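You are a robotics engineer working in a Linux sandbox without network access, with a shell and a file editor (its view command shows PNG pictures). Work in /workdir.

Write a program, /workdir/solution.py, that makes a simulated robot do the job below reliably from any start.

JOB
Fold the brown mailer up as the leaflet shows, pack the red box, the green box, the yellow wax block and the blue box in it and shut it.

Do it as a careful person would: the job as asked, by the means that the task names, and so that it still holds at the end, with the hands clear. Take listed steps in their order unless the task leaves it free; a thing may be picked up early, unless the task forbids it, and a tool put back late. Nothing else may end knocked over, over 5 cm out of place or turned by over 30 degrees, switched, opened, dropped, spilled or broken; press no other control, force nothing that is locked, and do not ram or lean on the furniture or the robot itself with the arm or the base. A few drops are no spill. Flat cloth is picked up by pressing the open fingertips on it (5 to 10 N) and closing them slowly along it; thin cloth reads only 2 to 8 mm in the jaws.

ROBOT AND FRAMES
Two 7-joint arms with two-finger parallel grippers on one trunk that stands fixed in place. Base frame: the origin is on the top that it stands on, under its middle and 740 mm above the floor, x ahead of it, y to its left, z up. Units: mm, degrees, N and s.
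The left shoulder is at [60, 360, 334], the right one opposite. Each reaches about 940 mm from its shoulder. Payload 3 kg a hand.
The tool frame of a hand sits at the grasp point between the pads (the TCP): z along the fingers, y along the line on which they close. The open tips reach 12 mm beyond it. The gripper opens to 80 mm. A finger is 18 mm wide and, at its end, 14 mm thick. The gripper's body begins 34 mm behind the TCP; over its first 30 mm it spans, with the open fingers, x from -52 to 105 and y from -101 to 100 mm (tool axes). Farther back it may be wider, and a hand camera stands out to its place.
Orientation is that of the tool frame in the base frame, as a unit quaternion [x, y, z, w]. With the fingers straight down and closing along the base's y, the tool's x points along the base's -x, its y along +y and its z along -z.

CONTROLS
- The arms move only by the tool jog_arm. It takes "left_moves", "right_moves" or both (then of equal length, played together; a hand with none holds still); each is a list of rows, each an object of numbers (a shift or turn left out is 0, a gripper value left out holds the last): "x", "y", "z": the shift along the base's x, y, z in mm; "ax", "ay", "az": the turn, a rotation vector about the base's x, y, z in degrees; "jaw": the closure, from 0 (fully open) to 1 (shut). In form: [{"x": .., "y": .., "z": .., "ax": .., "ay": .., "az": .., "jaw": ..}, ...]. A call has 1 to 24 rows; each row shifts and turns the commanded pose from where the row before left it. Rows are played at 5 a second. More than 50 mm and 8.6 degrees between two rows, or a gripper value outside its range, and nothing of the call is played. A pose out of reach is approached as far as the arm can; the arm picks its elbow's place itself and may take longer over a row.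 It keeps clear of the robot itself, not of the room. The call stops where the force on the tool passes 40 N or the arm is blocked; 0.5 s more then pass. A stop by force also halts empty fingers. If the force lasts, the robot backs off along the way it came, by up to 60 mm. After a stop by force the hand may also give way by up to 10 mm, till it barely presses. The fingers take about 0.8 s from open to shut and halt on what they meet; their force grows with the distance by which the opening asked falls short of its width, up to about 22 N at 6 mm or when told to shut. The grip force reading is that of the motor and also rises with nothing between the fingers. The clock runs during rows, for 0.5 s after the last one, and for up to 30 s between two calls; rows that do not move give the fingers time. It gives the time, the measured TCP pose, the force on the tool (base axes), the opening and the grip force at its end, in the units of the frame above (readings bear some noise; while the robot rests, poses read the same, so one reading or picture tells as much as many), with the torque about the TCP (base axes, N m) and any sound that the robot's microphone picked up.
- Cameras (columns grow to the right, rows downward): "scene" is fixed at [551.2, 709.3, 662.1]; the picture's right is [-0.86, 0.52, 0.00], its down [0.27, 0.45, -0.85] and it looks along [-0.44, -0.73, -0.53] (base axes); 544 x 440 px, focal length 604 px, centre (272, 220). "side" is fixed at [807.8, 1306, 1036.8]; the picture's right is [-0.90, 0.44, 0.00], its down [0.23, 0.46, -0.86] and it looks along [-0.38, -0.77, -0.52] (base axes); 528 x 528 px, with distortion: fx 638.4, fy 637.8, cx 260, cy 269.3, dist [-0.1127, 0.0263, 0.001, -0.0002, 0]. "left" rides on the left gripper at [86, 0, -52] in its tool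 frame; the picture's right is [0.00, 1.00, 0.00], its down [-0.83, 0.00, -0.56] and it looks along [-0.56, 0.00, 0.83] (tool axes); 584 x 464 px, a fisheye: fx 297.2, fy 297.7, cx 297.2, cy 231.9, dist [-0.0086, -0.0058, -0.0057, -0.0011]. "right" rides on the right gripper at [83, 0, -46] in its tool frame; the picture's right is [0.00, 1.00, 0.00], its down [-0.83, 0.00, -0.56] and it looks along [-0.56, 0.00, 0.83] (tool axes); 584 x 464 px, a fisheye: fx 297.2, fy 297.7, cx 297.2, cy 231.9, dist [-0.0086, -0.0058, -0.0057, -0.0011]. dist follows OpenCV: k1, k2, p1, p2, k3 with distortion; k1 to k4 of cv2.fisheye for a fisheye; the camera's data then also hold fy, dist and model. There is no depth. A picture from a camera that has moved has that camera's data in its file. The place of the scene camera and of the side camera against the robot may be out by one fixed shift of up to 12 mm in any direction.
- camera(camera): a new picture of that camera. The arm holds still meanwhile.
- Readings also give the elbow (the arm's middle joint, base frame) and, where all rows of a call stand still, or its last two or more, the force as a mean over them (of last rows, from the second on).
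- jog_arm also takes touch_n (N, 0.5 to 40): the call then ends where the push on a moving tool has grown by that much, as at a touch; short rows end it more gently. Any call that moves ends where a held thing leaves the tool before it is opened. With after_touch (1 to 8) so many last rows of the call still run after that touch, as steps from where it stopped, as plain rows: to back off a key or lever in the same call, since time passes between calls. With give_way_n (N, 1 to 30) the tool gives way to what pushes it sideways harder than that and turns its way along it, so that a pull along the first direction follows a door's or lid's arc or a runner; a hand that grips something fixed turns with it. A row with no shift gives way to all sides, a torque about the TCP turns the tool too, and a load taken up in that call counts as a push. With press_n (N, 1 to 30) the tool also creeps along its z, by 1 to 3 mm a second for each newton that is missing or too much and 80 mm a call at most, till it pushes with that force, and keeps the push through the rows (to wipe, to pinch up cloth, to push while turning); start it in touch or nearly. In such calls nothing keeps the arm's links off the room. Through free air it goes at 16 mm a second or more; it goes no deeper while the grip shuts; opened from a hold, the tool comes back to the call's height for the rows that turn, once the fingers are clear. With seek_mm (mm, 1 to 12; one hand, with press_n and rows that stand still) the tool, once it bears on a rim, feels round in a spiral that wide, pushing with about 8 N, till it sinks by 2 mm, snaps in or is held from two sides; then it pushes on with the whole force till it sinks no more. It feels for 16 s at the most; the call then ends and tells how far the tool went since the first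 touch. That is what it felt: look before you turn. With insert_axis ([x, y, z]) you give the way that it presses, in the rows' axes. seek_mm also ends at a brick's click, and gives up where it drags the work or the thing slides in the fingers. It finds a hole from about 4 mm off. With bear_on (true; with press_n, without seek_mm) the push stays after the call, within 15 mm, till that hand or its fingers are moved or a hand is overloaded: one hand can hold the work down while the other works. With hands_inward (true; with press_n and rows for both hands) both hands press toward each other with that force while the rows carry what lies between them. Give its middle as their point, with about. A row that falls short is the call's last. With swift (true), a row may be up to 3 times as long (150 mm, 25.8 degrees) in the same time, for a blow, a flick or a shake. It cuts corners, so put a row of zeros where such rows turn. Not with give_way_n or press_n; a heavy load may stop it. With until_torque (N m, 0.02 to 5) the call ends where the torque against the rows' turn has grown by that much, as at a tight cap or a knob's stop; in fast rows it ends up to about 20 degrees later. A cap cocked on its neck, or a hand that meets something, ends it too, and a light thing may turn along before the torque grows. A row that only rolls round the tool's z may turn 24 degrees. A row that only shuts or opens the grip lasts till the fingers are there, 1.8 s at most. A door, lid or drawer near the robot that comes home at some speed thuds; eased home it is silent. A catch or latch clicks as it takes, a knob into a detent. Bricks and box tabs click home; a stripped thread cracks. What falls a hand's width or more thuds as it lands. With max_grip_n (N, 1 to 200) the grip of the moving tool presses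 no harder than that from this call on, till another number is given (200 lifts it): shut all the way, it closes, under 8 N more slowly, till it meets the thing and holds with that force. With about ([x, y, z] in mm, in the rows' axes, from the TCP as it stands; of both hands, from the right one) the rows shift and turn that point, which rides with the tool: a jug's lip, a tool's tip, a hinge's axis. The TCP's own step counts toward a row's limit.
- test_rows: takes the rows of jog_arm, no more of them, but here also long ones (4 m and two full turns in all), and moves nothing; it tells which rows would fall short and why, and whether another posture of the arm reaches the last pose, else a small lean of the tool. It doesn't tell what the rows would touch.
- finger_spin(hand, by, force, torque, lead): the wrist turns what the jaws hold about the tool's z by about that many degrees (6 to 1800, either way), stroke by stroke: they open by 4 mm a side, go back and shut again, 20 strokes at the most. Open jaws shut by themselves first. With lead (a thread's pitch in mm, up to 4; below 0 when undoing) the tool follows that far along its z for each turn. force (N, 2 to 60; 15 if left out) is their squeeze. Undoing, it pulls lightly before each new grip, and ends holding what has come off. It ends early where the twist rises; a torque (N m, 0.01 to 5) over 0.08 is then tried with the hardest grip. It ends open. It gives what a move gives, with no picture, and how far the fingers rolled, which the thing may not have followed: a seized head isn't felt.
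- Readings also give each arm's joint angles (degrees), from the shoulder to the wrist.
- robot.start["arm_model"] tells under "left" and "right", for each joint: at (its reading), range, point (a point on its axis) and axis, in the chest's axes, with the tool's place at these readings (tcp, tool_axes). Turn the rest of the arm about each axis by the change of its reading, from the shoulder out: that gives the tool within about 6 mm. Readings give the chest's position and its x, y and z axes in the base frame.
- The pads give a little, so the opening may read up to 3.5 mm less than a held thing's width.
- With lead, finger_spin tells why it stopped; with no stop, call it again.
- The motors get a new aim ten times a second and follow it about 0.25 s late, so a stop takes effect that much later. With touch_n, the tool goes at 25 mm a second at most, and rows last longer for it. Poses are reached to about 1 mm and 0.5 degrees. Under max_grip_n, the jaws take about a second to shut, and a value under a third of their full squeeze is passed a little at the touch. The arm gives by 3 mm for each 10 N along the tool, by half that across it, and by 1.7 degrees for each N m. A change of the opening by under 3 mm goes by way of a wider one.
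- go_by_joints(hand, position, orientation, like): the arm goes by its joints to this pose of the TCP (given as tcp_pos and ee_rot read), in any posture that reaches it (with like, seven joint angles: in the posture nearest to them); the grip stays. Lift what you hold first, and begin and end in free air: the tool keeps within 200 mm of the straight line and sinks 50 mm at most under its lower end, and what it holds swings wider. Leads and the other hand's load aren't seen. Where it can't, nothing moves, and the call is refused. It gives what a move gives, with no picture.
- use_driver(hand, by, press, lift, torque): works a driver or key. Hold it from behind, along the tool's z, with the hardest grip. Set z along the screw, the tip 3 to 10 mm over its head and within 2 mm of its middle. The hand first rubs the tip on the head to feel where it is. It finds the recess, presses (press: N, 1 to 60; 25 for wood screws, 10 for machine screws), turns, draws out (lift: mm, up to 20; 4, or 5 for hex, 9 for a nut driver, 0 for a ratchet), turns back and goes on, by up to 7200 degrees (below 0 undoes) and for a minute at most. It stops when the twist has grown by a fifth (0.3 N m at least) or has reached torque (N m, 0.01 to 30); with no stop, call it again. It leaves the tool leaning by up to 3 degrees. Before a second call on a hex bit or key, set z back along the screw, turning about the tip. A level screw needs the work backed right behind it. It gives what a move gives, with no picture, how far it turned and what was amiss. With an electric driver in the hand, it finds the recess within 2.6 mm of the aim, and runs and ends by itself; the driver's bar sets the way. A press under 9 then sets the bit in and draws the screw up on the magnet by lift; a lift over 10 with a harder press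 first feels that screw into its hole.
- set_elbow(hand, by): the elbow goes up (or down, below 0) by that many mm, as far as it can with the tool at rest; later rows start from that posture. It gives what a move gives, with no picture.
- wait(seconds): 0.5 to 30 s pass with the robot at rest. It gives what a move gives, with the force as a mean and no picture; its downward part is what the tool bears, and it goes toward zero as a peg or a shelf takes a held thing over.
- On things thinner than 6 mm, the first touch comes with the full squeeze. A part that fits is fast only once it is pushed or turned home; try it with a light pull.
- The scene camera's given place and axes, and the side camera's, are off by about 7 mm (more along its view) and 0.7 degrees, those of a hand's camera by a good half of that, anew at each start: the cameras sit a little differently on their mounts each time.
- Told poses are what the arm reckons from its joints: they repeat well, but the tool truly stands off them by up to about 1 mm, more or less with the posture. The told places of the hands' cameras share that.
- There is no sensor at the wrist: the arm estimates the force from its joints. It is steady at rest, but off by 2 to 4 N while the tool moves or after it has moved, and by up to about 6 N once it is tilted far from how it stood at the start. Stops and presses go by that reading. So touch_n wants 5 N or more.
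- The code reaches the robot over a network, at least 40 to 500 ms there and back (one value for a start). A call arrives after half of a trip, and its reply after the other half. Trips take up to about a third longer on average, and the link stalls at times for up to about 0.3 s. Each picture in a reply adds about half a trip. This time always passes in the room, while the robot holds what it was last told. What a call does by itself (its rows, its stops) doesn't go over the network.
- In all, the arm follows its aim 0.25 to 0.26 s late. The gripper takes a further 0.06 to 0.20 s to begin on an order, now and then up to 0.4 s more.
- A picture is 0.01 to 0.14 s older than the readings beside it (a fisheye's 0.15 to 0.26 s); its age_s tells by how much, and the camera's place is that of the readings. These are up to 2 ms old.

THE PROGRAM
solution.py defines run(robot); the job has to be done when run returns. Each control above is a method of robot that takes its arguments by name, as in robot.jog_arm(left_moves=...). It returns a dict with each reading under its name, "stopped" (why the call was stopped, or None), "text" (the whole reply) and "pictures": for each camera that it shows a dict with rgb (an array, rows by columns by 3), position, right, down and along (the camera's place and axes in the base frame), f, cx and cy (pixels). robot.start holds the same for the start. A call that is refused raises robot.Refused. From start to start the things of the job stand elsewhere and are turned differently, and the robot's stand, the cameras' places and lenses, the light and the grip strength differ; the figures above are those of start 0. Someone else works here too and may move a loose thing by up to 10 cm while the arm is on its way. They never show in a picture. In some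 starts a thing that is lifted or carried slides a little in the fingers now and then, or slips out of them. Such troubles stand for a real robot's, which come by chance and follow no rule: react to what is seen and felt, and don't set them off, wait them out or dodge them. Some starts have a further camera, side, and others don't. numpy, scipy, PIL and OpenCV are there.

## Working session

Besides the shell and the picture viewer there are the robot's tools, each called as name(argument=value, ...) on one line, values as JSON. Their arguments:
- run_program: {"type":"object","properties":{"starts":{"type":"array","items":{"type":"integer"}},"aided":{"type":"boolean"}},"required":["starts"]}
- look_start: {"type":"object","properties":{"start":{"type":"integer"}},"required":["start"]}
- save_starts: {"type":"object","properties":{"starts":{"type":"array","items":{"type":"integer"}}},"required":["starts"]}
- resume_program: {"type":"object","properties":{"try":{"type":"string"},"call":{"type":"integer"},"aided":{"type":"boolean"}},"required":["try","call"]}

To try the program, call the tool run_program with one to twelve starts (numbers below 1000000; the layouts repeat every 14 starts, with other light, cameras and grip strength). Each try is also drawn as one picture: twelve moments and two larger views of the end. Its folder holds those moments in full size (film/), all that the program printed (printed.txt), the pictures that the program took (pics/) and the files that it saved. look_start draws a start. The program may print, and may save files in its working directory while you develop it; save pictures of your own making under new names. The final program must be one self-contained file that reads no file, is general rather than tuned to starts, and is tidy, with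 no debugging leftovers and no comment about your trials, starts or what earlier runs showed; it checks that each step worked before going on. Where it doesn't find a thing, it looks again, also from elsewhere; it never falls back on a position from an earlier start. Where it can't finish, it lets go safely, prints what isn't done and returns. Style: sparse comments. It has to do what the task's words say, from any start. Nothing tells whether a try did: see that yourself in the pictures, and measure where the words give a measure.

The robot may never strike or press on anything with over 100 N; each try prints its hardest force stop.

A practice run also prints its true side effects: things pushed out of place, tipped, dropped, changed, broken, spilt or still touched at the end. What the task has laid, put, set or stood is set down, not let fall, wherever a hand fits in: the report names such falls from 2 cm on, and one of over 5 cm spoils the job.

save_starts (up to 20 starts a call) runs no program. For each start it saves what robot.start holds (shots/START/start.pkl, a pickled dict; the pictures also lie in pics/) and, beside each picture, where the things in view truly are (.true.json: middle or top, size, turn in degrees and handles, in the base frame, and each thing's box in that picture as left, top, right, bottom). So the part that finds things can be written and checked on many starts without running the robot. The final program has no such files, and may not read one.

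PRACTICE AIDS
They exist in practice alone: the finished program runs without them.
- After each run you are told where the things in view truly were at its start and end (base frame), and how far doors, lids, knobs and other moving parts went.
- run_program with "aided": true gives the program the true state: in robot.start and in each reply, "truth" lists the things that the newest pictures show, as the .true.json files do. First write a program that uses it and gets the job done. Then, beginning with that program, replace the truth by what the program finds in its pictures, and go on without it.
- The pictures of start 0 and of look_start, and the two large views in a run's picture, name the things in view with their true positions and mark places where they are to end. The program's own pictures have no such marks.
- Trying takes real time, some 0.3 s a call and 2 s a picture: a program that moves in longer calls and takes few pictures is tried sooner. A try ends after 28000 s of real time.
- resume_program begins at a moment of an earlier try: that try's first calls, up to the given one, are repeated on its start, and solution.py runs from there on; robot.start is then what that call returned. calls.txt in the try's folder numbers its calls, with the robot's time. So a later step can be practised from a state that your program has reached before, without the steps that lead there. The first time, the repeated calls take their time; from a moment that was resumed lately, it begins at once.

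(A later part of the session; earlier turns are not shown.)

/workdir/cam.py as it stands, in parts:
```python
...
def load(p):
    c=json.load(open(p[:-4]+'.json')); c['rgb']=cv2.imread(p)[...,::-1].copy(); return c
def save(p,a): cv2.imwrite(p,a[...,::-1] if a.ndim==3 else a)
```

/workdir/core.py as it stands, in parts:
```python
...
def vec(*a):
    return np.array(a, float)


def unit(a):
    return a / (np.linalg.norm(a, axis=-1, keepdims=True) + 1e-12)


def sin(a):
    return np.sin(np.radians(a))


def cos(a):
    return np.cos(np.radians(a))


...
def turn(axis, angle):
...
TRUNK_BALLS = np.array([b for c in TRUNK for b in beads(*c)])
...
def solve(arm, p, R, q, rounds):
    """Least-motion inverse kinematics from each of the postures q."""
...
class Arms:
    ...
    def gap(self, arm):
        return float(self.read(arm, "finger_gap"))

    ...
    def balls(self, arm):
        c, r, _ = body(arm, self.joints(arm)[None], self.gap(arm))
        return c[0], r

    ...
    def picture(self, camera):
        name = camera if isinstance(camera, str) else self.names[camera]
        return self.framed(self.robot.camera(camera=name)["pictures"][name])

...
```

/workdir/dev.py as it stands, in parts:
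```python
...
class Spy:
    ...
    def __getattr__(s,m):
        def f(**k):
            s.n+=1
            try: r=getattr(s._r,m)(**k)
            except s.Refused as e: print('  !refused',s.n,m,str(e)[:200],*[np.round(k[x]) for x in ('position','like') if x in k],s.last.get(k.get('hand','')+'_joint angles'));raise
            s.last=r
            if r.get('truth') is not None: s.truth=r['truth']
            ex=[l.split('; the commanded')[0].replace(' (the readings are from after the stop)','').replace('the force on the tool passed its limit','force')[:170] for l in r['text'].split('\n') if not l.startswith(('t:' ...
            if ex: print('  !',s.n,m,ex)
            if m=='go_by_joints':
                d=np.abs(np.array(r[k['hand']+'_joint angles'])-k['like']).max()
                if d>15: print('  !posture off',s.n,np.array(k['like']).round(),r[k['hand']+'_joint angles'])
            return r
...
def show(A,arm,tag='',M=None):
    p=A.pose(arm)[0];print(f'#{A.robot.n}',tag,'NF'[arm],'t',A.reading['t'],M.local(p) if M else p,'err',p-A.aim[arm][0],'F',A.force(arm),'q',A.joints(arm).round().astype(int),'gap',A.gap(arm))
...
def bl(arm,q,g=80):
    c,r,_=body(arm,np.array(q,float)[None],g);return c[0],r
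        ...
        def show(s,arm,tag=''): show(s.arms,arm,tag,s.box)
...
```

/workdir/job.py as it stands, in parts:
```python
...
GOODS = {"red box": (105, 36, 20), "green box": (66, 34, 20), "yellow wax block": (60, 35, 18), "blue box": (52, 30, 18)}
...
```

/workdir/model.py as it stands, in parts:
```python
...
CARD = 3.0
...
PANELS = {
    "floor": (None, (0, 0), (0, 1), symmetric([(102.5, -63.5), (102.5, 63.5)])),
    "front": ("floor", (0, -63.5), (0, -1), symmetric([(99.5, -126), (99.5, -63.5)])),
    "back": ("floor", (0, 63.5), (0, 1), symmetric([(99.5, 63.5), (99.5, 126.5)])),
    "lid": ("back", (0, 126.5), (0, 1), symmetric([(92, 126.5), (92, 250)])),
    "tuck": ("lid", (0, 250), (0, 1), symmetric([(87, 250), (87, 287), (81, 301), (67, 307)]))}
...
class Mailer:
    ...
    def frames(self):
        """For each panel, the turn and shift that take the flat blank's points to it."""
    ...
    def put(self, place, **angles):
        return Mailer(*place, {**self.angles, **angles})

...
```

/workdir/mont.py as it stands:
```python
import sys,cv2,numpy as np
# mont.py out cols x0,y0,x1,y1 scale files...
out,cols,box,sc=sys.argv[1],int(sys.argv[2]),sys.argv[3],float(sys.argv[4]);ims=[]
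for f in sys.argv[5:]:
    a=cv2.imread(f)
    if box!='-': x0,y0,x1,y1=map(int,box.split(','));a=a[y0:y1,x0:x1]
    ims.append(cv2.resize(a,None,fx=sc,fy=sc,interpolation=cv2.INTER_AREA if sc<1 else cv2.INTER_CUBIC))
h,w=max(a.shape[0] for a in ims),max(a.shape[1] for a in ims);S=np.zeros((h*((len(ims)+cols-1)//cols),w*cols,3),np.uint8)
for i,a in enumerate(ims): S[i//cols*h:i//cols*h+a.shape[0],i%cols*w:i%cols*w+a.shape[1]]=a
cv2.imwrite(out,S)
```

View /workdir/v/a.png

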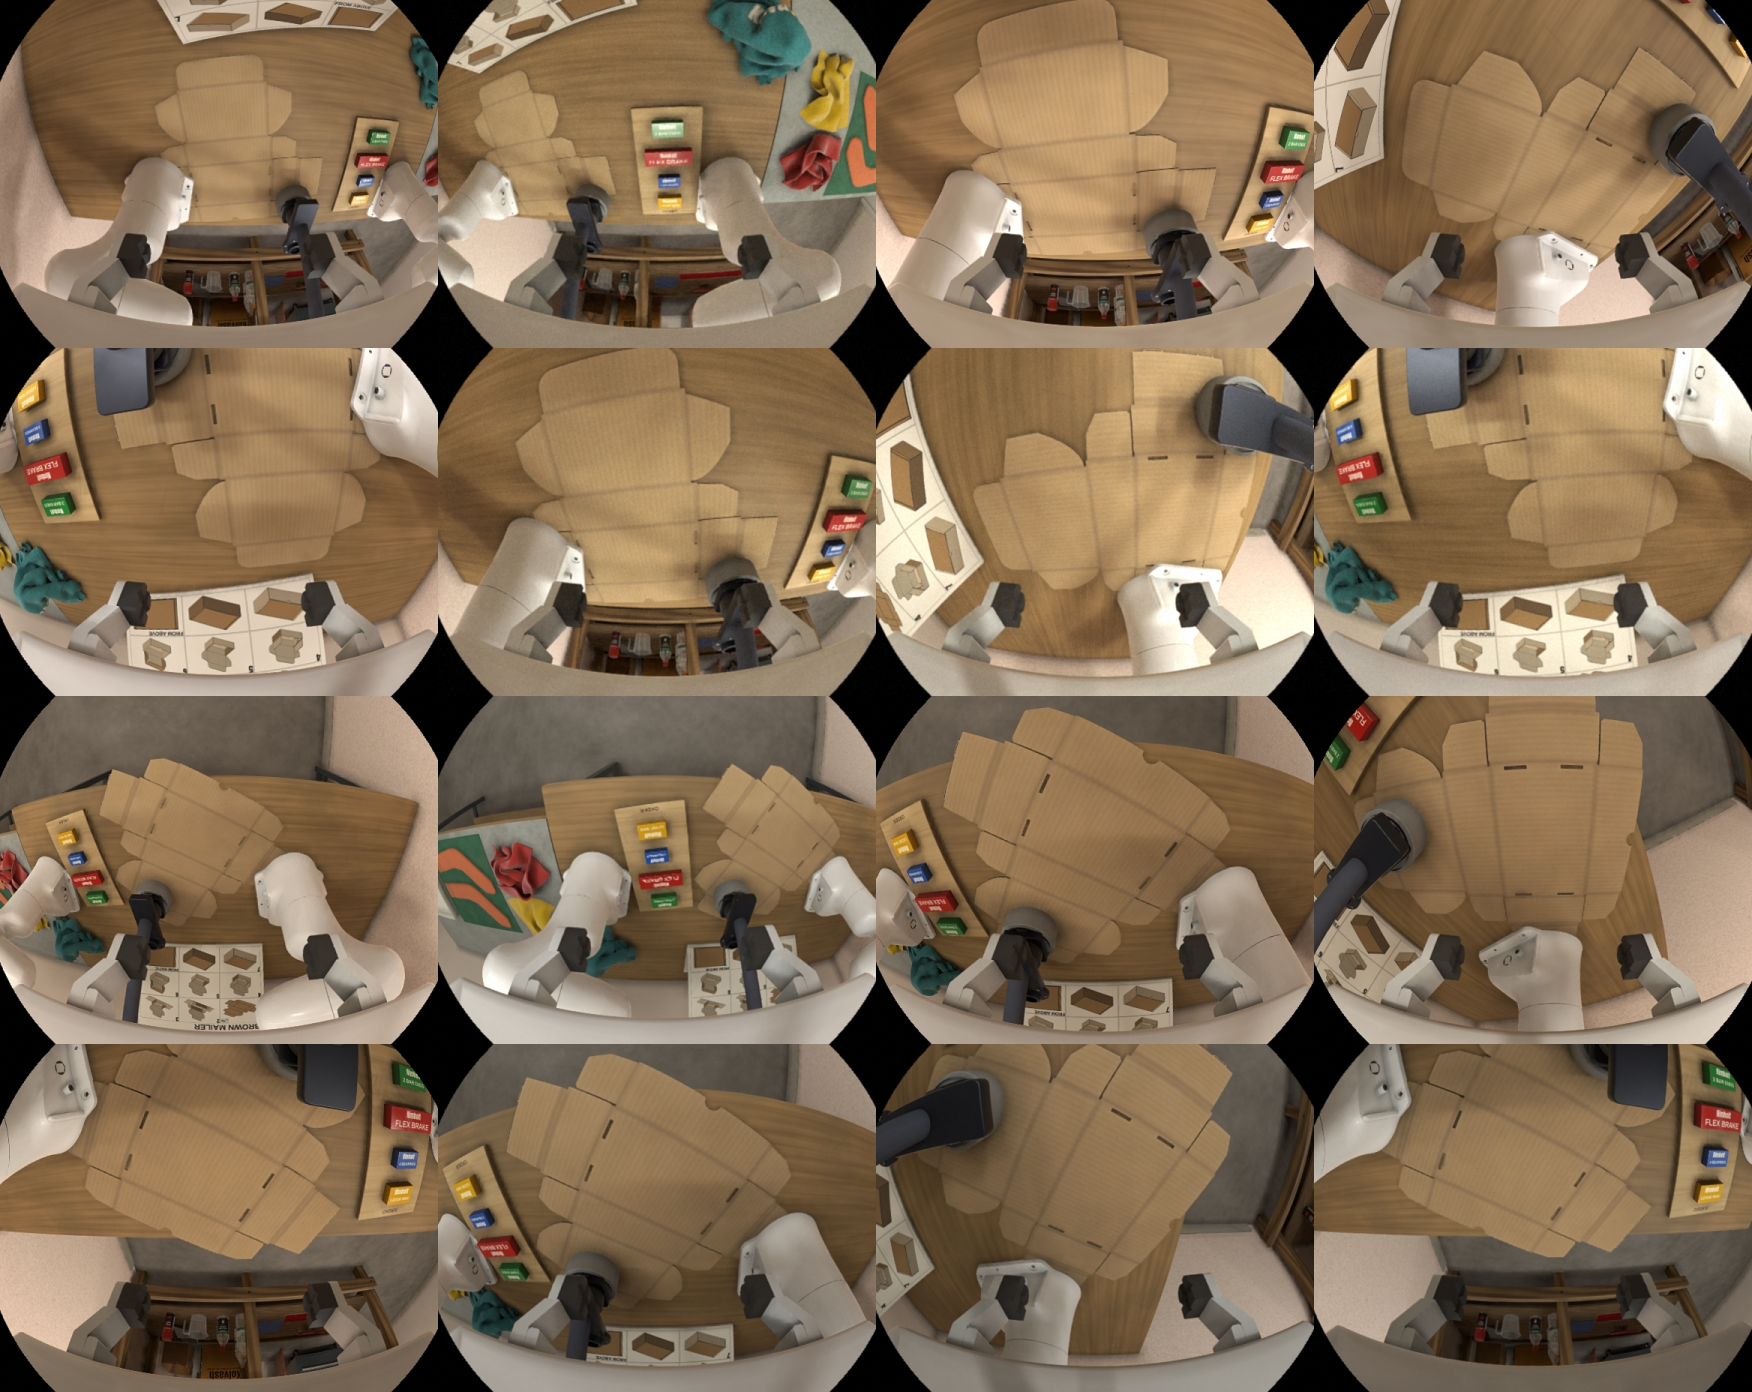

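```bash
cd /workdir && cat > sight.py <<'E'
import itertools

from model import *


# ---------------------------------------------------------------- seeing

WAYS = 12


class View:
    """A hand camera's picture, with its edges by direction and the parts of it that the robot hides."""

    def __init__(self, picture, mount, balls):
        self.picture, self.mount, self.rgb = picture, mount, picture["rgb"]
        self.size = vec(*self.rgb.shape[1::-1])
        self.focal, self.centre = vec(picture["f"], picture.get("fy", picture["f"])), vec(picture["cx"], picture["cy"])
        self.angles = np.linspace(0, 1.25, 200)
        if picture.get("model") == "fisheye":
            self.radii = self.angles * np.polyval([*picture["dist"][::-1], 1], self.angles ** 2)
        else:
            self.radii = np.tan(self.angles)
        self.mounted()
        self.find_edges()
        columns, rows = np.meshgrid(*(np.arange(2, n + 2, 4) for n in self.size))
        c, r = balls[0] - self.eye, balls[1] + 5
        c, r = (a[np.linalg.norm(c, axis=1) > r + 25] for a in (c, r))
        rays = self.rays(np.stack([columns, rows], -1))
        along = rays.astype(np.float32) @ c.T.astype(np.float32)
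        hit = along > np.sqrt((c ** 2).sum(1) - r ** 2)
        self.depth = np.where(hit, along - r / 2, 1e4).min(-1) * (rays @ self.axes[:, 2] > cos(58))
        self.depth[[0, -1]] = self.depth[:, [0, -1]] = 0

    def mounted(self):
        """Applies the mount's error: a shift and a turn in the camera's own axes."""
        axes = np.array([self.picture[k] for k in ("right", "down", "along")]).T
        self.eye = self.picture["position"] + axes @ self.mount[:3]
        self.axes = axes @ Rot.from_rotvec(self.mount[3:], degrees=True).as_matrix()

    def find_edges(self):
        shade = np.log(cv2.GaussianBlur(self.rgb.astype(np.float32), (0, 0), 0.7) + 25)
        gx, gy = (cv2.Sobel(shade, -1, *d, scale=1 / 8) for d in ((1, 0), (0, 1)))
        slopes = []
        for a in np.arange(WAYS) * 180 / WAYS:
            x, y = np.meshgrid(np.arange(-5, 6), np.arange(-5, 6))
            line = np.exp(-((x * cos(a) + y * sin(a)) / 0.6) ** 2 - ((y * cos(a) - x * sin(a)) / 3.5) ** 2)
            slope = cv2.filter2D(gx * float(cos(a)) + gy * float(sin(a)), -1, line / line.sum())
            slopes.append(np.sqrt((slope ** 2).mean(-1)))
        self.slopes = np.array(slopes)
        self.sure = self.slopes ** 2 / (self.slopes ** 2 + 0.022 ** 2) * (self.slopes / (self.slopes.max(0) + 1e-6)) ** 3
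        self.blurred = {}

    def evidence(self, blur):
        if blur not in self.blurred:
            self.blurred[blur] = np.array([cv2.GaussianBlur(s, (0, 0), blur) - cv2.GaussianBlur(s, (0, 0), 2 * blur + 4)
                                           for s in self.sure]) * (0.8 + blur / 2)
        return self.blurred[blur]

    def project(self, points):
        p = (points - self.eye) @ self.axes
        r = np.hypot(p[..., 0], p[..., 1]) + 1e-9
        scale = np.interp(np.arctan2(r, p[..., 2]), self.angles, self.radii, right=9) / r
        return self.centre + self.focal * p[..., :2] * scale[..., None]

    def rays(self, pixels):
        p = (pixels - self.centre) / self.focal
        angle = np.interp(np.linalg.norm(p, axis=-1), self.radii, self.angles)[..., None]
        return np.concatenate([unit(p) * np.sin(angle), np.cos(angle)], -1) @ self.axes.T

    def cells(self, pixels):
        column, row = np.moveaxis(np.clip(pixels + 0.5, 0, self.size - 1).astype(int), -1, 0)
        return row, column

    def shows(self, points):
        row, column = self.cells(self.project(points))
        return np.linalg.norm(points - self.eye, axis=-1) < self.depth[row // 4, column // 4]

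    def lines(self, points, tangents):
        """Pixels, normals, direction classes and weights of short pieces of edge."""
        pixels = self.project(points)
        along = self.project(points + tangents) - pixels
        normals = unit(along[..., ::-1] * (1, -1))
        way = np.round(np.arctan2(normals[..., 1], normals[..., 0]) * WAYS / np.pi).astype(int) % WAYS
        return pixels, normals, way, np.minimum(np.linalg.norm(along, axis=-1), 1) * self.shows(points)

    def match(self, points, tangents, blur):
        """For each piece of edge, how well the picture bears it out, and its weight."""
        pixels, _, way, weight = self.lines(points, tangents)
        return self.evidence(blur)[(way, *self.cells(pixels))], weight

    def snap(self, points, tangents, span):
        """The nearest strong edge across each piece: its pixel, normal and weight."""
        pixels, normals, way, weight = self.lines(points, tangents)
        offsets = np.arange(-2 * span - 1, 2 * span + 1.1, 0.5)
        x, y = np.moveaxis(pixels[:, None] + offsets[:, None] * normals[:, None], -1, 0)
        y = np.clip(y, 2, self.size[1] - 3) + way[:, None] * self.size[1]
        slope = cv2.remap(np.concatenate(self.slopes), x.astype(np.float32), y.astype(np.float32), cv2.INTER_CUBIC)
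        left, middle, right = slope[:, :-2], slope[:, 1:-1], slope[:, 2:]
        merit = ((middle > left) & (middle >= right)) * middle ** 2 / (middle ** 2 + 0.025 ** 2)
        merit = merit * np.exp(-0.5 * (offsets[1:-1] / span) ** 2)
        best = np.arange(len(points)), merit.argmax(1)
        offset = offsets[1:-1][best[1]] + 0.25 * (right - left)[best] / np.maximum((2 * middle - left - right)[best], 1e-4)
        return pixels + np.clip(offset, offsets[0], offsets[-1])[:, None] * normals, normals, weight * merit[best]

    def from_above(self, x, y, z):
        """The colours at points of a level plane, and which of them show."""
        points = np.stack(np.broadcast_arrays(x, y, z), -1)
        return cv2.remap(self.rgb, self.project(points).astype(np.float32), None, cv2.INTER_LINEAR), self.shows(points)


def blank_edges():
    """Short pieces of the blank's cuts, creases and slots: panel, point, tangent, and the cut face's normal."""
    rings, pieces = [np.array(panel[3], np.float32) for panel in PANELS.values()], []
    for k, (name, ring) in enumerate(zip(PANELS, rings)):
        for a, b in zip(ring, np.roll(ring, -1, 0)):
            n, t = max(1, round(np.linalg.norm(b - a) / 9)), unit(b - a)
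            out = vec(t[1], -t[0])
            for p in a + np.outer((np.arange(n) + 0.5) / n, b - a):
                if name == "front" and abs(p[0]) < 12 and out[1] < 0:
                    continue
                if not any(cv2.pointPolygonTest(other, tuple(p + 0.7 * out), False) > 0 for other in rings):
                    pieces += [(k, *p, w, *t, 0, *out, 0) for w in (CARD / 2, -CARD / 2)]
                    continue
                pieces.append((k, *p, -CARD / 2, *t, 0, 0, 0, 0))
                if name[0] != "rim":
                    pieces.append((k, *(p - 2 * out), CARD / 2, *t, 0, 0, 0, 0))
    pieces += [(0, s * u, e * v, CARD / 2, 0, 1, 0, 0, 0, 0)
               for s in (1, -1) for e in (1, -1) for u in (94.5, 99) for v in (24, 30, 37, 43)]
    pieces = np.array(pieces)
    return pieces[:, 0].astype(int), pieces[:, 1:4], pieces[:, 4:7], pieces[:, 7:]


EDGE_PANEL, EDGE_POINT, EDGE_TANGENT, EDGE_CUT = blank_edges()
PANEL_MAP = np.full((460, 500), -1, np.int32)
for k, panel in enumerate(PANELS.values()):
    cv2.fillPoly(PANEL_MAP, [np.round(np.add(panel[3], (250, 140))).astype(np.int32)], k)


def edges(box, eye=None):
    """The mailer's pieces of edge as points and tangents, and which of them it doesn't hide from the eye."""
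    R, t = map(np.array, zip(*box.frames().values()))
    points, tangents = (np.einsum("nij,nj->ni", R[EDGE_PANEL], a) for a in (EDGE_POINT, EDGE_TANGENT))
    points += t[EDGE_PANEL]
    if eye is None:
        return points, tangents, None
    eyes, ends = (eye - t)[:, None] @ R, (points - t[:, None]) @ R
    sight = unit(eyes[EDGE_PANEL, 0] - EDGE_POINT)
    facing = (sight[:, 2] * EDGE_POINT[:, 2] > 0) | ((sight * EDGE_CUT).sum(1) > 0.3)
    f = eyes[..., 2] / (eyes[..., 2] - ends[..., 2] + 1e-9)
    u, v = np.moveaxis(np.clip((eyes + f[..., None] * (ends - eyes))[..., :2] + (250.5, 140.5), 0, (499, 459)).astype(int), -1, 0)
    panels = np.arange(len(R))[:, None]
    hidden = ((PANEL_MAP[v, u] == panels) & (panels != EDGE_PANEL) & (f > 0) & (f < 1)).any(0)
    return points, tangents, facing & ~hidden


def score(box, views, blur):
    total = 0.0
    for view in views:
        points, tangents, seen = edges(box, view.eye)
        match, weight = view.match(points[seen], tangents[seen], blur)
        total += (match - 0.1) @ weight
    return total


def support(box, views, panels=PANELS):
    """How much of these panels' edges should show, and the share of that which does."""
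    found, due = 0.0, 1e-6
    for view in views:
        points, tangents, seen = edges(box, view.eye)
        seen &= np.array([name in panels for name in PANELS])[EDGE_PANEL]
        match, weight = view.match(points[seen], tangents[seen], 1)
        found, due = found + (match > 0.1) @ weight, due + weight.sum()
    return due, found / due


def refine(box, views, spans=(4, 3, 2, 1.5, 1, 1), loose=4.0, mounts=()):
    """Draws the mailer's place and bends, and the given camera mounts, onto the pictures' edges."""
    names = list(PANELS)[1:]
    start = np.r_[box.place, [box.angles[name] for name in names], np.zeros(6 * len(mounts))]
    spread = np.r_[20, 20, 8, [loose] * len(names), [3, 3, 3, 0.4, 0.4, 0.4] * len(mounts)]
    x = np.concatenate([start[:3 + len(names)], *mounts])

    def built(x):
        for mount, values in zip(mounts, x[3 + len(names):].reshape(-1, 6)):
            mount[:] = values
        for view in views if mounts else ():
            view.mounted()
        return Mailer(*x[:3], zip(names, x[3:]))

    def misses(x):
        points = edges(built(x))[0]
        return np.concatenate([((view.project(points[seen]) - pixels) * normals).sum(1) * np.sqrt(weight) / 2
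                               for view, seen, pixels, normals, weight in marks] + [(x - start) / spread])

    for span in spans:
        marks = []
        for view in views:
            points, tangents, seen = edges(built(x), view.eye)
            seen &= view.shows(points)
            if seen.any():
                marks.append((view, seen, *view.snap(points[seen], tangents[seen], span)))
        miss = misses(x)
        J = np.array([misses(x + step) - miss for step in 0.01 * np.eye(len(x))]).T / 0.01
        x = x - np.linalg.solve(J.T @ J, J.T @ miss)
    return built(x)


def search(box, views, reach, swing):
    """The likeliest places of the mailer within so many mm and degrees of this one."""
    shifts = np.array([(x, y, 0) for x in np.arange(-reach, reach + 1, 7.0) for y in np.arange(-reach, reach + 1, 7.0)])
    found = []
    for a in np.arange(-swing, swing + 1, 3.0):
        total = 0
        for view in views:
            points, tangents, seen = edges(box.put(box.place + (0, 0, a)), view.eye)
            seen = np.flatnonzero(seen & EDGE_CUT.any(1))[::3]
            match, weight = view.match(points[seen] + shifts[:, None], tangents[seen], 3)
            total = total + (match * weight).sum(1)
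        found.append((total.max(), box.place + shifts[total.argmax()] + (0, 0, a)))
    return [box.put(place) for _, place in sorted(found, key=lambda option: -option[0])[:4]]


def scan(box, views, ranges):
    """The best of all combinations of these bends."""
    return max((Mailer(*box.place, {**box.angles, **dict(zip(ranges, values))}) for values in itertools.product(*ranges.values())),
               key=lambda option: score(option, views, 2))
E
cat > vis.py <<'E'
from dev import *
from sight import *
import pickle,cam
def allballs(q,gap):
    b=[bl(a,q[a],gap[a]) for a in (0,1)]+[(TRUNK_BALLS[:,:3],TRUNK_BALLS[:,3])]
    return tuple(np.concatenate(x) for x in zip(*b))
def draw(view,box,s=2,mask=True):
    im=cv2.resize(view.rgb,None,fx=s,fy=s,interpolation=cv2.INTER_CUBIC)
    if mask:
        m=cv2.resize((view.depth<2000).astype(np.uint8),im.shape[1::-1],interpolation=cv2.INTER_NEAREST)>0;im[m]=im[m]*(1,.8,1)
    if box:
        P,T,seen=edges(box,view.eye);seen&=view.shows(P);mt,w=view.match(P[seen],T[seen],1)
        for p,m in zip(view.project(P[seen]),mt): cv2.circle(im,tuple(np.round(((p+.5)*s-.5)*16).astype(int)),12,(0,255,0) if m>.1 else (255,0,0),-1,cv2.LINE_AA,4)
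    return im
E
cat > t.py <<'E'
from vis import *
for st in (15,16,18,20,25,26):
    L=pickle.load(open(f'runs/061_start{st}/log.pkl','rb'));mounts=[np.zeros(6),np.zeros(6)]
    t=time.time();V=[View(l['pic'],mounts[l['arm']],allballs(l['q'],l['gap'])) for l in L];t1=time.time()
    c=[refine(b,V[:1],loose=.1) for b in search(Mailer(150,-170,90),V[:1],140,180)];sc=[score(b,V[:1],1) for b in c];b=c[np.argmax(sc)];t2=time.time()
    b1=refine(b,V,(5,4,3,3,2,2,1.5,1,1),.1,mounts);t3=time.time()
    print(st,L[0]['place'],b.place,np.round(sc),b1.place,np.round(support(b1,V),2),*mounts,np.round([t1-t,t2-t1,t3-t2],1))
    print('   ',*[(refine(b1,[v],loose=.1).place-b1.place) for v in V])
    if st==25: cam.save('v/a.png',np.vstack([draw(V[2],b1,3)[:900],draw(V[7],b1,3)[:900]]))
E
export OMP_NUM_THREADS=1; python3 t.py
```

```text
15 [ 134. -179.  -99.] [ 141.1 -175.3  261.4] [66. 64. 41. 62.] [ 134.9 -178.4  261.5] [3241.6    0.8] [-1.5  2.2  7.6 -0.1 -0.1  0. ] [ 2.2 -2.  -4.9 -0.6  0.1 -0.2] [1.4 6.1 0.5]
    [ 0.7 -0.4 -0. ] [-0.2 -0.5 -0.1] [ 0.5  0.3 -0. ] [ 0.3 -0.2 -0. ] [ 1.1 -0.7 -0. ] [-2.3 -0.   0.1] [-0.8  0.2 -0.1] [-0.3  1.5 -0. ]
16 [ 174. -150.   71.] [ 173.9 -142.    70.9] [74. 74. 54. 54.] [ 173.6 -149.5   70.6] [3195.3    0.8] [3.8 0.4 2.6 0.1 0.3 0.2] [ 0.9 -4.2  4.7 -0.2 -0.3  0.2] [1.4 6.1 0.5]
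    [-0.3  0.1 -0. ] [0.9 0.1 0.1] [-0.2 -0.   0. ] [-0.5 -0.2 -0. ] [-0.8  0.5  0. ] [ 0.6 -0.   0. ] [-0.  -0.4  0. ] [ 0.6 -0.1 -0. ]
18 [  50. -169.  -96.] [  49.9 -168.1  264.1] [60. 59. 61. 23.] [  51.9 -169.1  263.9] [2742.7    0.7] [-1.5  1.5 -3.5  0.3 -0.1  0.1] [-0.3 -0.4 -2.6  0.   0.1 -0.2] [1.3 6.4 0.5]
    [-0.1 -0.6  0.1] [ 0.1  0.  -0.1] [-0.2  0.3 -0.1] [-0.4  0.3  0. ] [-0.1  0.7  0.1] [ 0.6 -0.1 -0. ] [ 0.2 -0.3 -0. ] [ 0.2 -0.6 -0. ]
20 [ 192. -155.  100.] [ 194.4 -152.    99.5] [43. 34. 44. -2.] [ 192.8 -154.5   99.6] [3362.     0.8] [-1.  -2.8  9.  -0.1  0.1 -0.1] [ 0.2  1.8  9.3 -0.3  0.2 -0.2] [1.2 6.3 0.5]
    [ 0.5 -0.5 -0.1] [0.2 1.2 0.2] [ 0.2 -0.7 -0.1] [-0.3 -1.  -0.1] [ 0.  -1.8  0.1] [-0.3  0.9 -0.1] [ 0.1  0.8 -0. ] [-0.1  1.1 -0. ]
25 [ 178. -129.   61.] [ 178.6 -132.2   61.3] [86. 86. 62. 62.] [ 178.  -129.5   61.3] [3323.7    0.8] [-2.2 -1.8  1.  -0.2 -0.1 -0.1] [-1.6  2.1 -3.8  0.2  0.1  0.1] [1.2 6.2 0.5]
    [0.2 0.2 0.1] [-0.1 -0.4 -0.1] [0.3 0.6 0. ] [0.7 0.5 0. ] [1.7 1.8 0.1] [-0.5 -0.6 -0. ] [-0.6 -0.4 -0.1] [-0.8 -0.1  0.1]
26 [  42. -193.  -88.] [  46.4 -195.4  -88.3] [33. 33. 32.  9.] [  42.7 -192.4  -87.9] [2579.4    0.7] [ 1.3  0.  -7.1 -0.6  0.2  0.1] [0.8 2.6 0.3 0.  0.5 0.3] [1.2 6.2 0.4]
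    [ 0.5 -0.8  0.1] [-0.1 -1.   0.2] [ 0.7  0.4 -0.2] [ 0.2 -0.3 -0.1] [ 0.7 -0.7 -0.1] [-0.9  0.5 -0. ] [0.1 0.9 0.1] [-0.6  2.4 -0. ]
```

View /workdir/v/a.png

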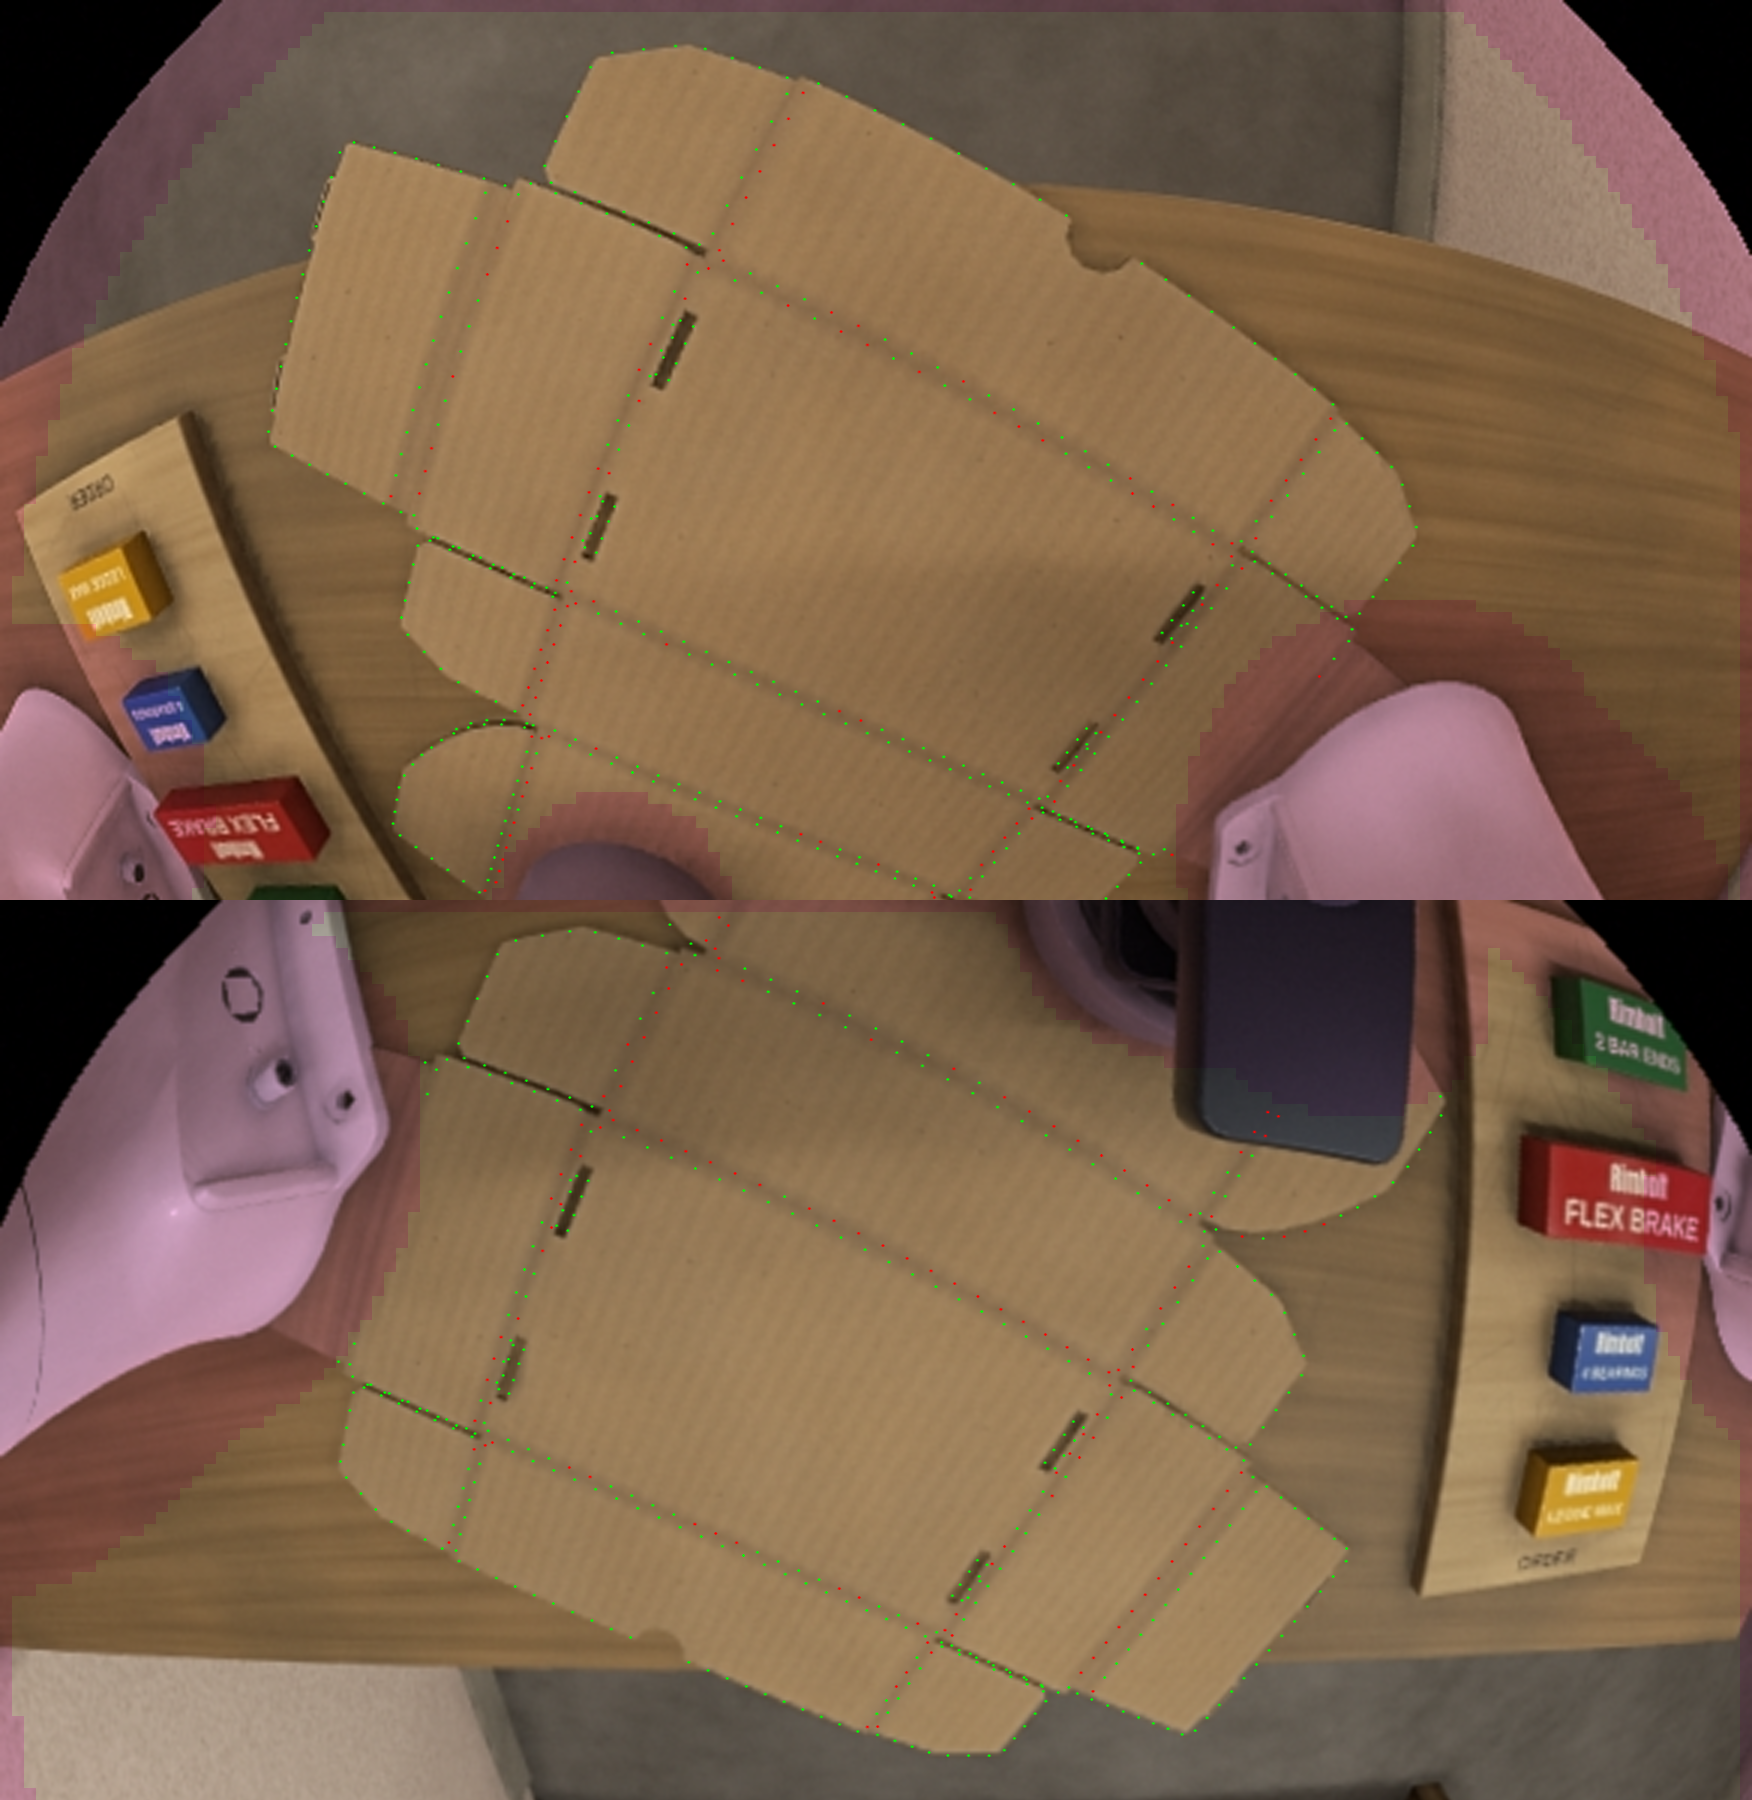

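```bash
cd /workdir && cat > t.py <<'E'
from vis import *
acc=0;wt=0
u,v=np.meshgrid(np.arange(-245,245,1/3),np.arange(-135,315,1/3))
for st in (15,16,18,20,25,26):
    L=pickle.load(open(f'runs/061_start{st}/log.pkl','rb'));mounts=[np.zeros(6),np.zeros(6)]
    V=[View(l['pic'],mounts[l['arm']],allballs(l['q'],l['gap'])) for l in L]
    b1=refine(Mailer(*L[0]['place']),V,(5,5,5,4,4,4,3,3,3,3,2,2,2,2,2,1.5,1.5,1.5,1,1,1),.1,mounts)
    print(st,L[0]['place'],b1.place,np.round(support(b1,V),2),*mounts,L[0]['pic']['f'],L[0]['pic']['model'],L[0]['pic']['rgb'].shape)
    print('   ',*[(refine(b1,[w],loose=.1).place-b1.place) for w in V])
    for w in V[2:]:
        m=w.mount=w.mount.copy();b=refine(b1,[w],(2,2,1.5,1.5,1,1,1),.1,[m])
        P=np.stack([u,v,0*u],-1)@turn(2,b.place[2]).T+b.at(0,0,0)
        im,ok=w.from_above(P[...,0],P[...,1],3.);k=ok*(w.eye[2]/np.linalg.norm(P-w.eye,axis=-1))**8
        g=np.log(im.astype(np.float32).mean(-1)+10);acc=acc+k*(g-cv2.GaussianBlur(g,(0,0),25));wt=wt+k
G=(acc+acc[:,::-1][:,np.r_[-1,0:u.shape[1]-1]])/(wt+wt[:,::-1]+1e-9)
im=np.repeat(np.clip(128+G*600,0,255).astype(np.uint8)[...,None],3,2)
for p in EDGE_POINT[EDGE_POINT[:,2]>0]: cv2.circle(im,tuple(np.round((p[:2]+(245,135))*48).astype(int)),16,(255,0,0),-1,cv2.LINE_AA,4)
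cam.save('v/a.png',im[:,700:])
E
export OMP_NUM_THREADS=1; python3 t.py
```

```text
15 [ 134. -179.  -99.] [ 134.8 -178.4  -98.5] [3241.1    0.8] [-1.4  2.4  7.8 -0.  -0.1  0. ] [ 2.2 -2.  -4.9 -0.6  0.1 -0.2] 297.2 fisheye (464, 584, 3)
    [ 0.7 -0.3 -0. ] [-0.1 -0.5 -0.1] [ 0.4  0.4 -0. ] [ 0.3 -0.3 -0. ] [ 1.4 -0.7 -0. ] [-2.2 -0.   0.1] [-0.6  0.2 -0.1] [-0.2  1.5 -0. ]
16 [ 174. -150.   71.] [ 173.6 -149.6   70.6] [3196.3    0.8] [3.9 0.4 2.6 0.1 0.3 0.2] [ 1.  -4.2  4.7 -0.2 -0.3  0.2] 297.2 fisheye (464, 584, 3)
    [-0.3  0.1 -0. ] [0.9 0.1 0.1] [-0.2 -0.  -0. ] [-0.4 -0.2 -0. ] [-0.8  0.6  0. ] [ 0.5 -0.   0. ] [ 0.  -0.4  0. ] [ 0.6 -0.  -0. ]
18 [  50. -169.  -96.] [  52.  -169.1  -96.1] [2744.5    0.7] [-1.5  1.5 -3.5  0.3 -0.1  0.1] [-0.3 -0.4 -2.6  0.   0.1 -0.2] 297.2 fisheye (464, 584, 3)
    [-0.1 -0.6  0.1] [ 0.1  0.  -0.1] [-0.2  0.3 -0.1] [-0.5  0.3  0. ] [-0.1  0.7  0.1] [ 0.5 -0.1  0. ] [ 0.2 -0.3 -0. ] [ 0.2 -0.6 -0. ]
20 [ 192. -155.  100.] [ 192.8 -154.6   99.6] [3363.8    0.8] [-1.  -2.8  9.2 -0.1  0.1 -0.1] [ 0.1  1.8  9.3 -0.3  0.2 -0.2] 297.2 fisheye (464, 584, 3)
    [ 0.5 -0.6 -0.1] [0.1 1.3 0.2] [ 0.2 -0.7 -0.1] [-0.2 -1.  -0. ] [ 0.1 -1.6  0.1] [-0.3  1.  -0. ] [ 0.1  0.9 -0. ] [-0.1  1.2 -0. ]
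25 [ 178. -129.   61.] [ 178.  -129.4   61.3] [3323.9    0.8] [-2.4 -1.8  0.9 -0.2 -0.1 -0.1] [-1.6  1.9 -3.7  0.1  0.1  0.1] 297.2 fisheye (464, 584, 3)
    [0.2 0.2 0.1] [-0.2 -0.4 -0.1] [0.3 0.6 0. ] [0.6 0.5 0. ] [1.6 1.6 0.1] [-0.5 -0.7 -0. ] [-0.6 -0.5 -0.1] [-0.8 -0.2  0.1]
26 [  42. -193.  -88.] [  42.4 -192.1  -87.9] [2578.8    0.8] [ 1.6 -0.  -6.8 -0.7  0.2  0.1] [ 1.1  2.4  0.2 -0.   0.5  0.3] 297.2 fisheye (464, 584, 3)
    [ 0.5 -0.7  0. ] [-0.1 -1.   0.2] [ 0.6  0.4 -0.2] [ 0.  -0.4 -0.1] [ 1.  -1.1 -0.2] [-0.7  0.5 -0. ] [0.  0.7 0.1] [-0.4  2.   0. ]
```

View /workdir/v/a.png

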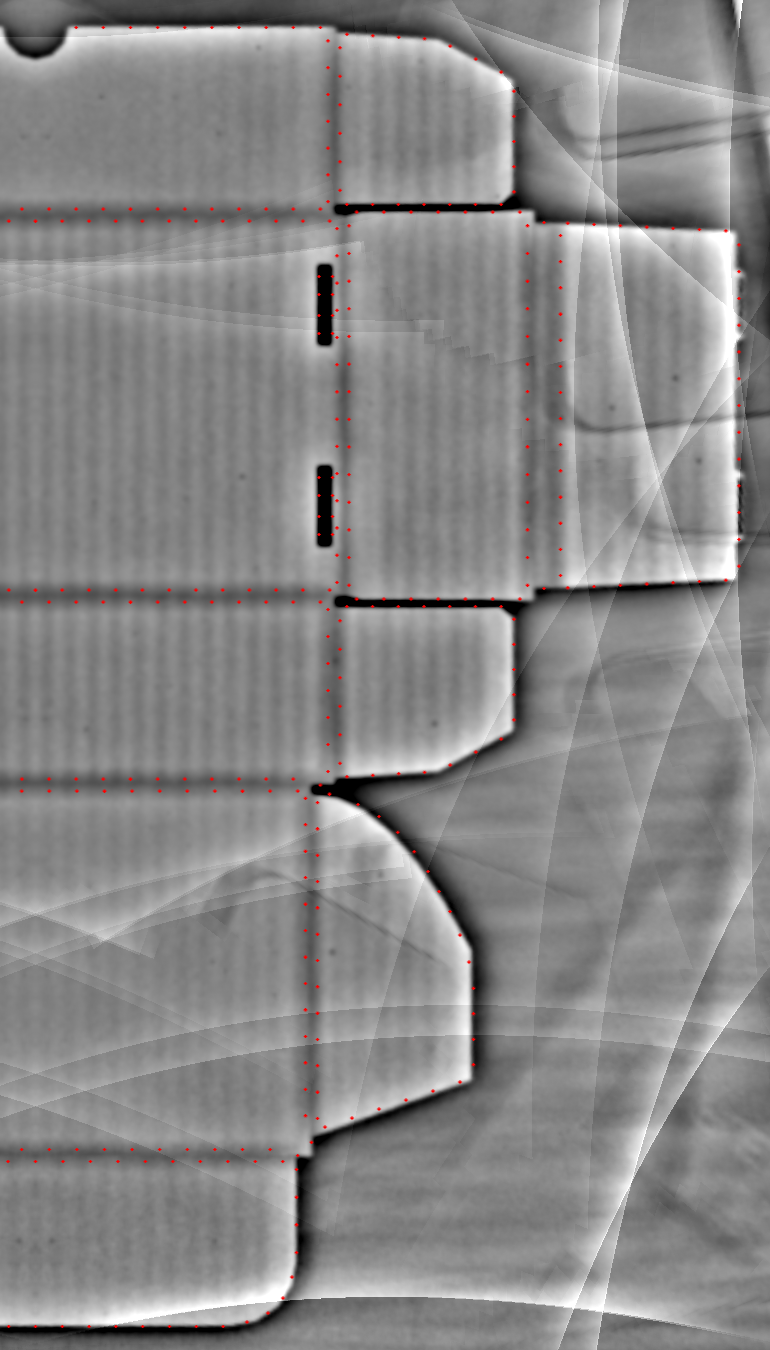

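```bash
cd /workdir && cat >> vis.py <<'E'
import json,glob
def true_things(st):
    d={}
    for f in glob.glob(f'/workdir/shots/{st%14}/pics/*.true.json')+glob.glob(f'/workdir/shots/{st%14+14}/pics/*.true.json'):
        T=json.load(open(f));T=T['things'] if isinstance(T,dict) else T
        d.update({t['name']:t for t in T})
    return d
E
cat > t.py <<'E'
from vis import *
from job import GOODS
np.set_printoptions(precision=2)
for st in (15,16,18,20,25,26):
    L=pickle.load(open(f'runs/061_start{st}/log.pkl','rb'));T=true_things(st);fl=np.sign(T['red box']['centre'][1])
    for l in (L[1],L[4]):
        w=View(l['pic'],np.zeros(6),allballs(l['q'],l['gap']));o=f"{st} {l['arm']}"
        hsv=cv2.cvtColor(cv2.GaussianBlur(w.rgb,(0,0),.8),cv2.COLOR_RGB2HSV)
        def s(x,y,z,a=12,b=20,q=(50,)):
            P=np.stack(np.meshgrid(x+np.arange(-a,a),y+np.arange(-b,b),z),-1).reshape(-1,3);h=hsv[w.cells(w.project(P))].astype(int)
            h=h[h[:,1]>=np.median(h[:,1])];h[:,0]=(h[:,0]+20)%180-20;return str(np.median(h,0).astype(int))
        for n in GOODS: c=T[n]['centre'];o+=' '+n[0]+s(c[0],c[1]*fl,28)
        c=T['blue box']['centre'];o+=' board'+s(c[0],c[1]*fl-55,12,12,8)+' bench'+s(c[0],c[1]*fl-95,0,12,8)+' card'+s(*l['place'][:2],3)+' white'+str(np.median(hsv[440:460,200:380].reshape(-1,3),0).astype(int))
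        print(o)
E
export OMP_NUM_THREADS=1; python3 t.py; python3 mont.py v/a.png 4 - 0.7 $(ls runs/057_start0/pics/*right.png)
```

```text
15 1 r[  4 112 171] g[ 43  42 158] y[ 20 184 188] b[112 102 130] board[ 17 115 160] bench[ 16 114 145] card[ 15 120 138] white[ 14  72 111]
15 0 r[  1 133 152] g[ 67 144 116] y[ 25 187 161] b[110 164 146] board[ 26  75 139] bench[ 24  70 131] card[ 23  75 130] white[ 79  20 189]
16 1 r[  3 161 160] g[ 55 110 108] y[ 20 192 199] b[111 130 137] board[ 17 118 167] bench[ 16 133 112] card[ 16 118 160] white[ 14  62 150]
16 0 r[  3 145 148] g[ 56 120  86] y[ 20 172 200] b[112 111 140] board[ 17 105 162] bench[ 16 110 117] card[ 16 110 163] white[ 15  71 109]
18 1 r[  4 118 205] g[ 48  48 207] y[ 21 159 244] b[111  87 165] board[ 19 108 195] bench[ 17 119 149] card[ 18 110 182] white[ 17  65 148]
18 0 r[  2 183 169] g[ 60 141 119] y[ 20 160 243] b[112 126 140] board[ 17 115 173] bench[ 16 124 131] card[ 16 112 176] white[ 13  34 188]
20 1 r[  2 150 137] g[ 61 100 106] y[ 21 188 158] b[110 142 132] board[ 18  97 140] bench[ 17 112  93] card[ 17  97 136] white[ 14  36 135]
20 0 r[  1 164 117] g[ 62 150  70] y[ 19 172 176] b[111 151 114] board[ 16 101 146] bench[ 15 100 105] card[ 15 104 150] white[ 13 138  63]
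25 1 r[  3 164 158] g[ 56 106 115] y[ 21 200 199] b[110 148 140] board[ 18 113 165] bench[ 17 126 118] card[ 17 111 158] white[ 17  24 184]
25 0 r[  3 168 149] g[ 56 143  87] y[ 20 196 206] b[112  94 137] board[ 17 117 172] bench[ 16 121 130] card[ 16 119 170] white[ 15  78 122]
26 1 r[  4 137 172] g[ 50  52 174] y[ 20 146 215] b[111  86 143] board[ 18 111 166] bench[ 17 119 117] card[ 17 114 164] white[ 16  65 122]
26 0 r[  3 176 148] g[ 59 135 104] y[ 20 174 192] b[111 119 122] board[ 17 119 147] bench[ 16 128 107] card[ 16 117 148] white[ 17  34 172]
```

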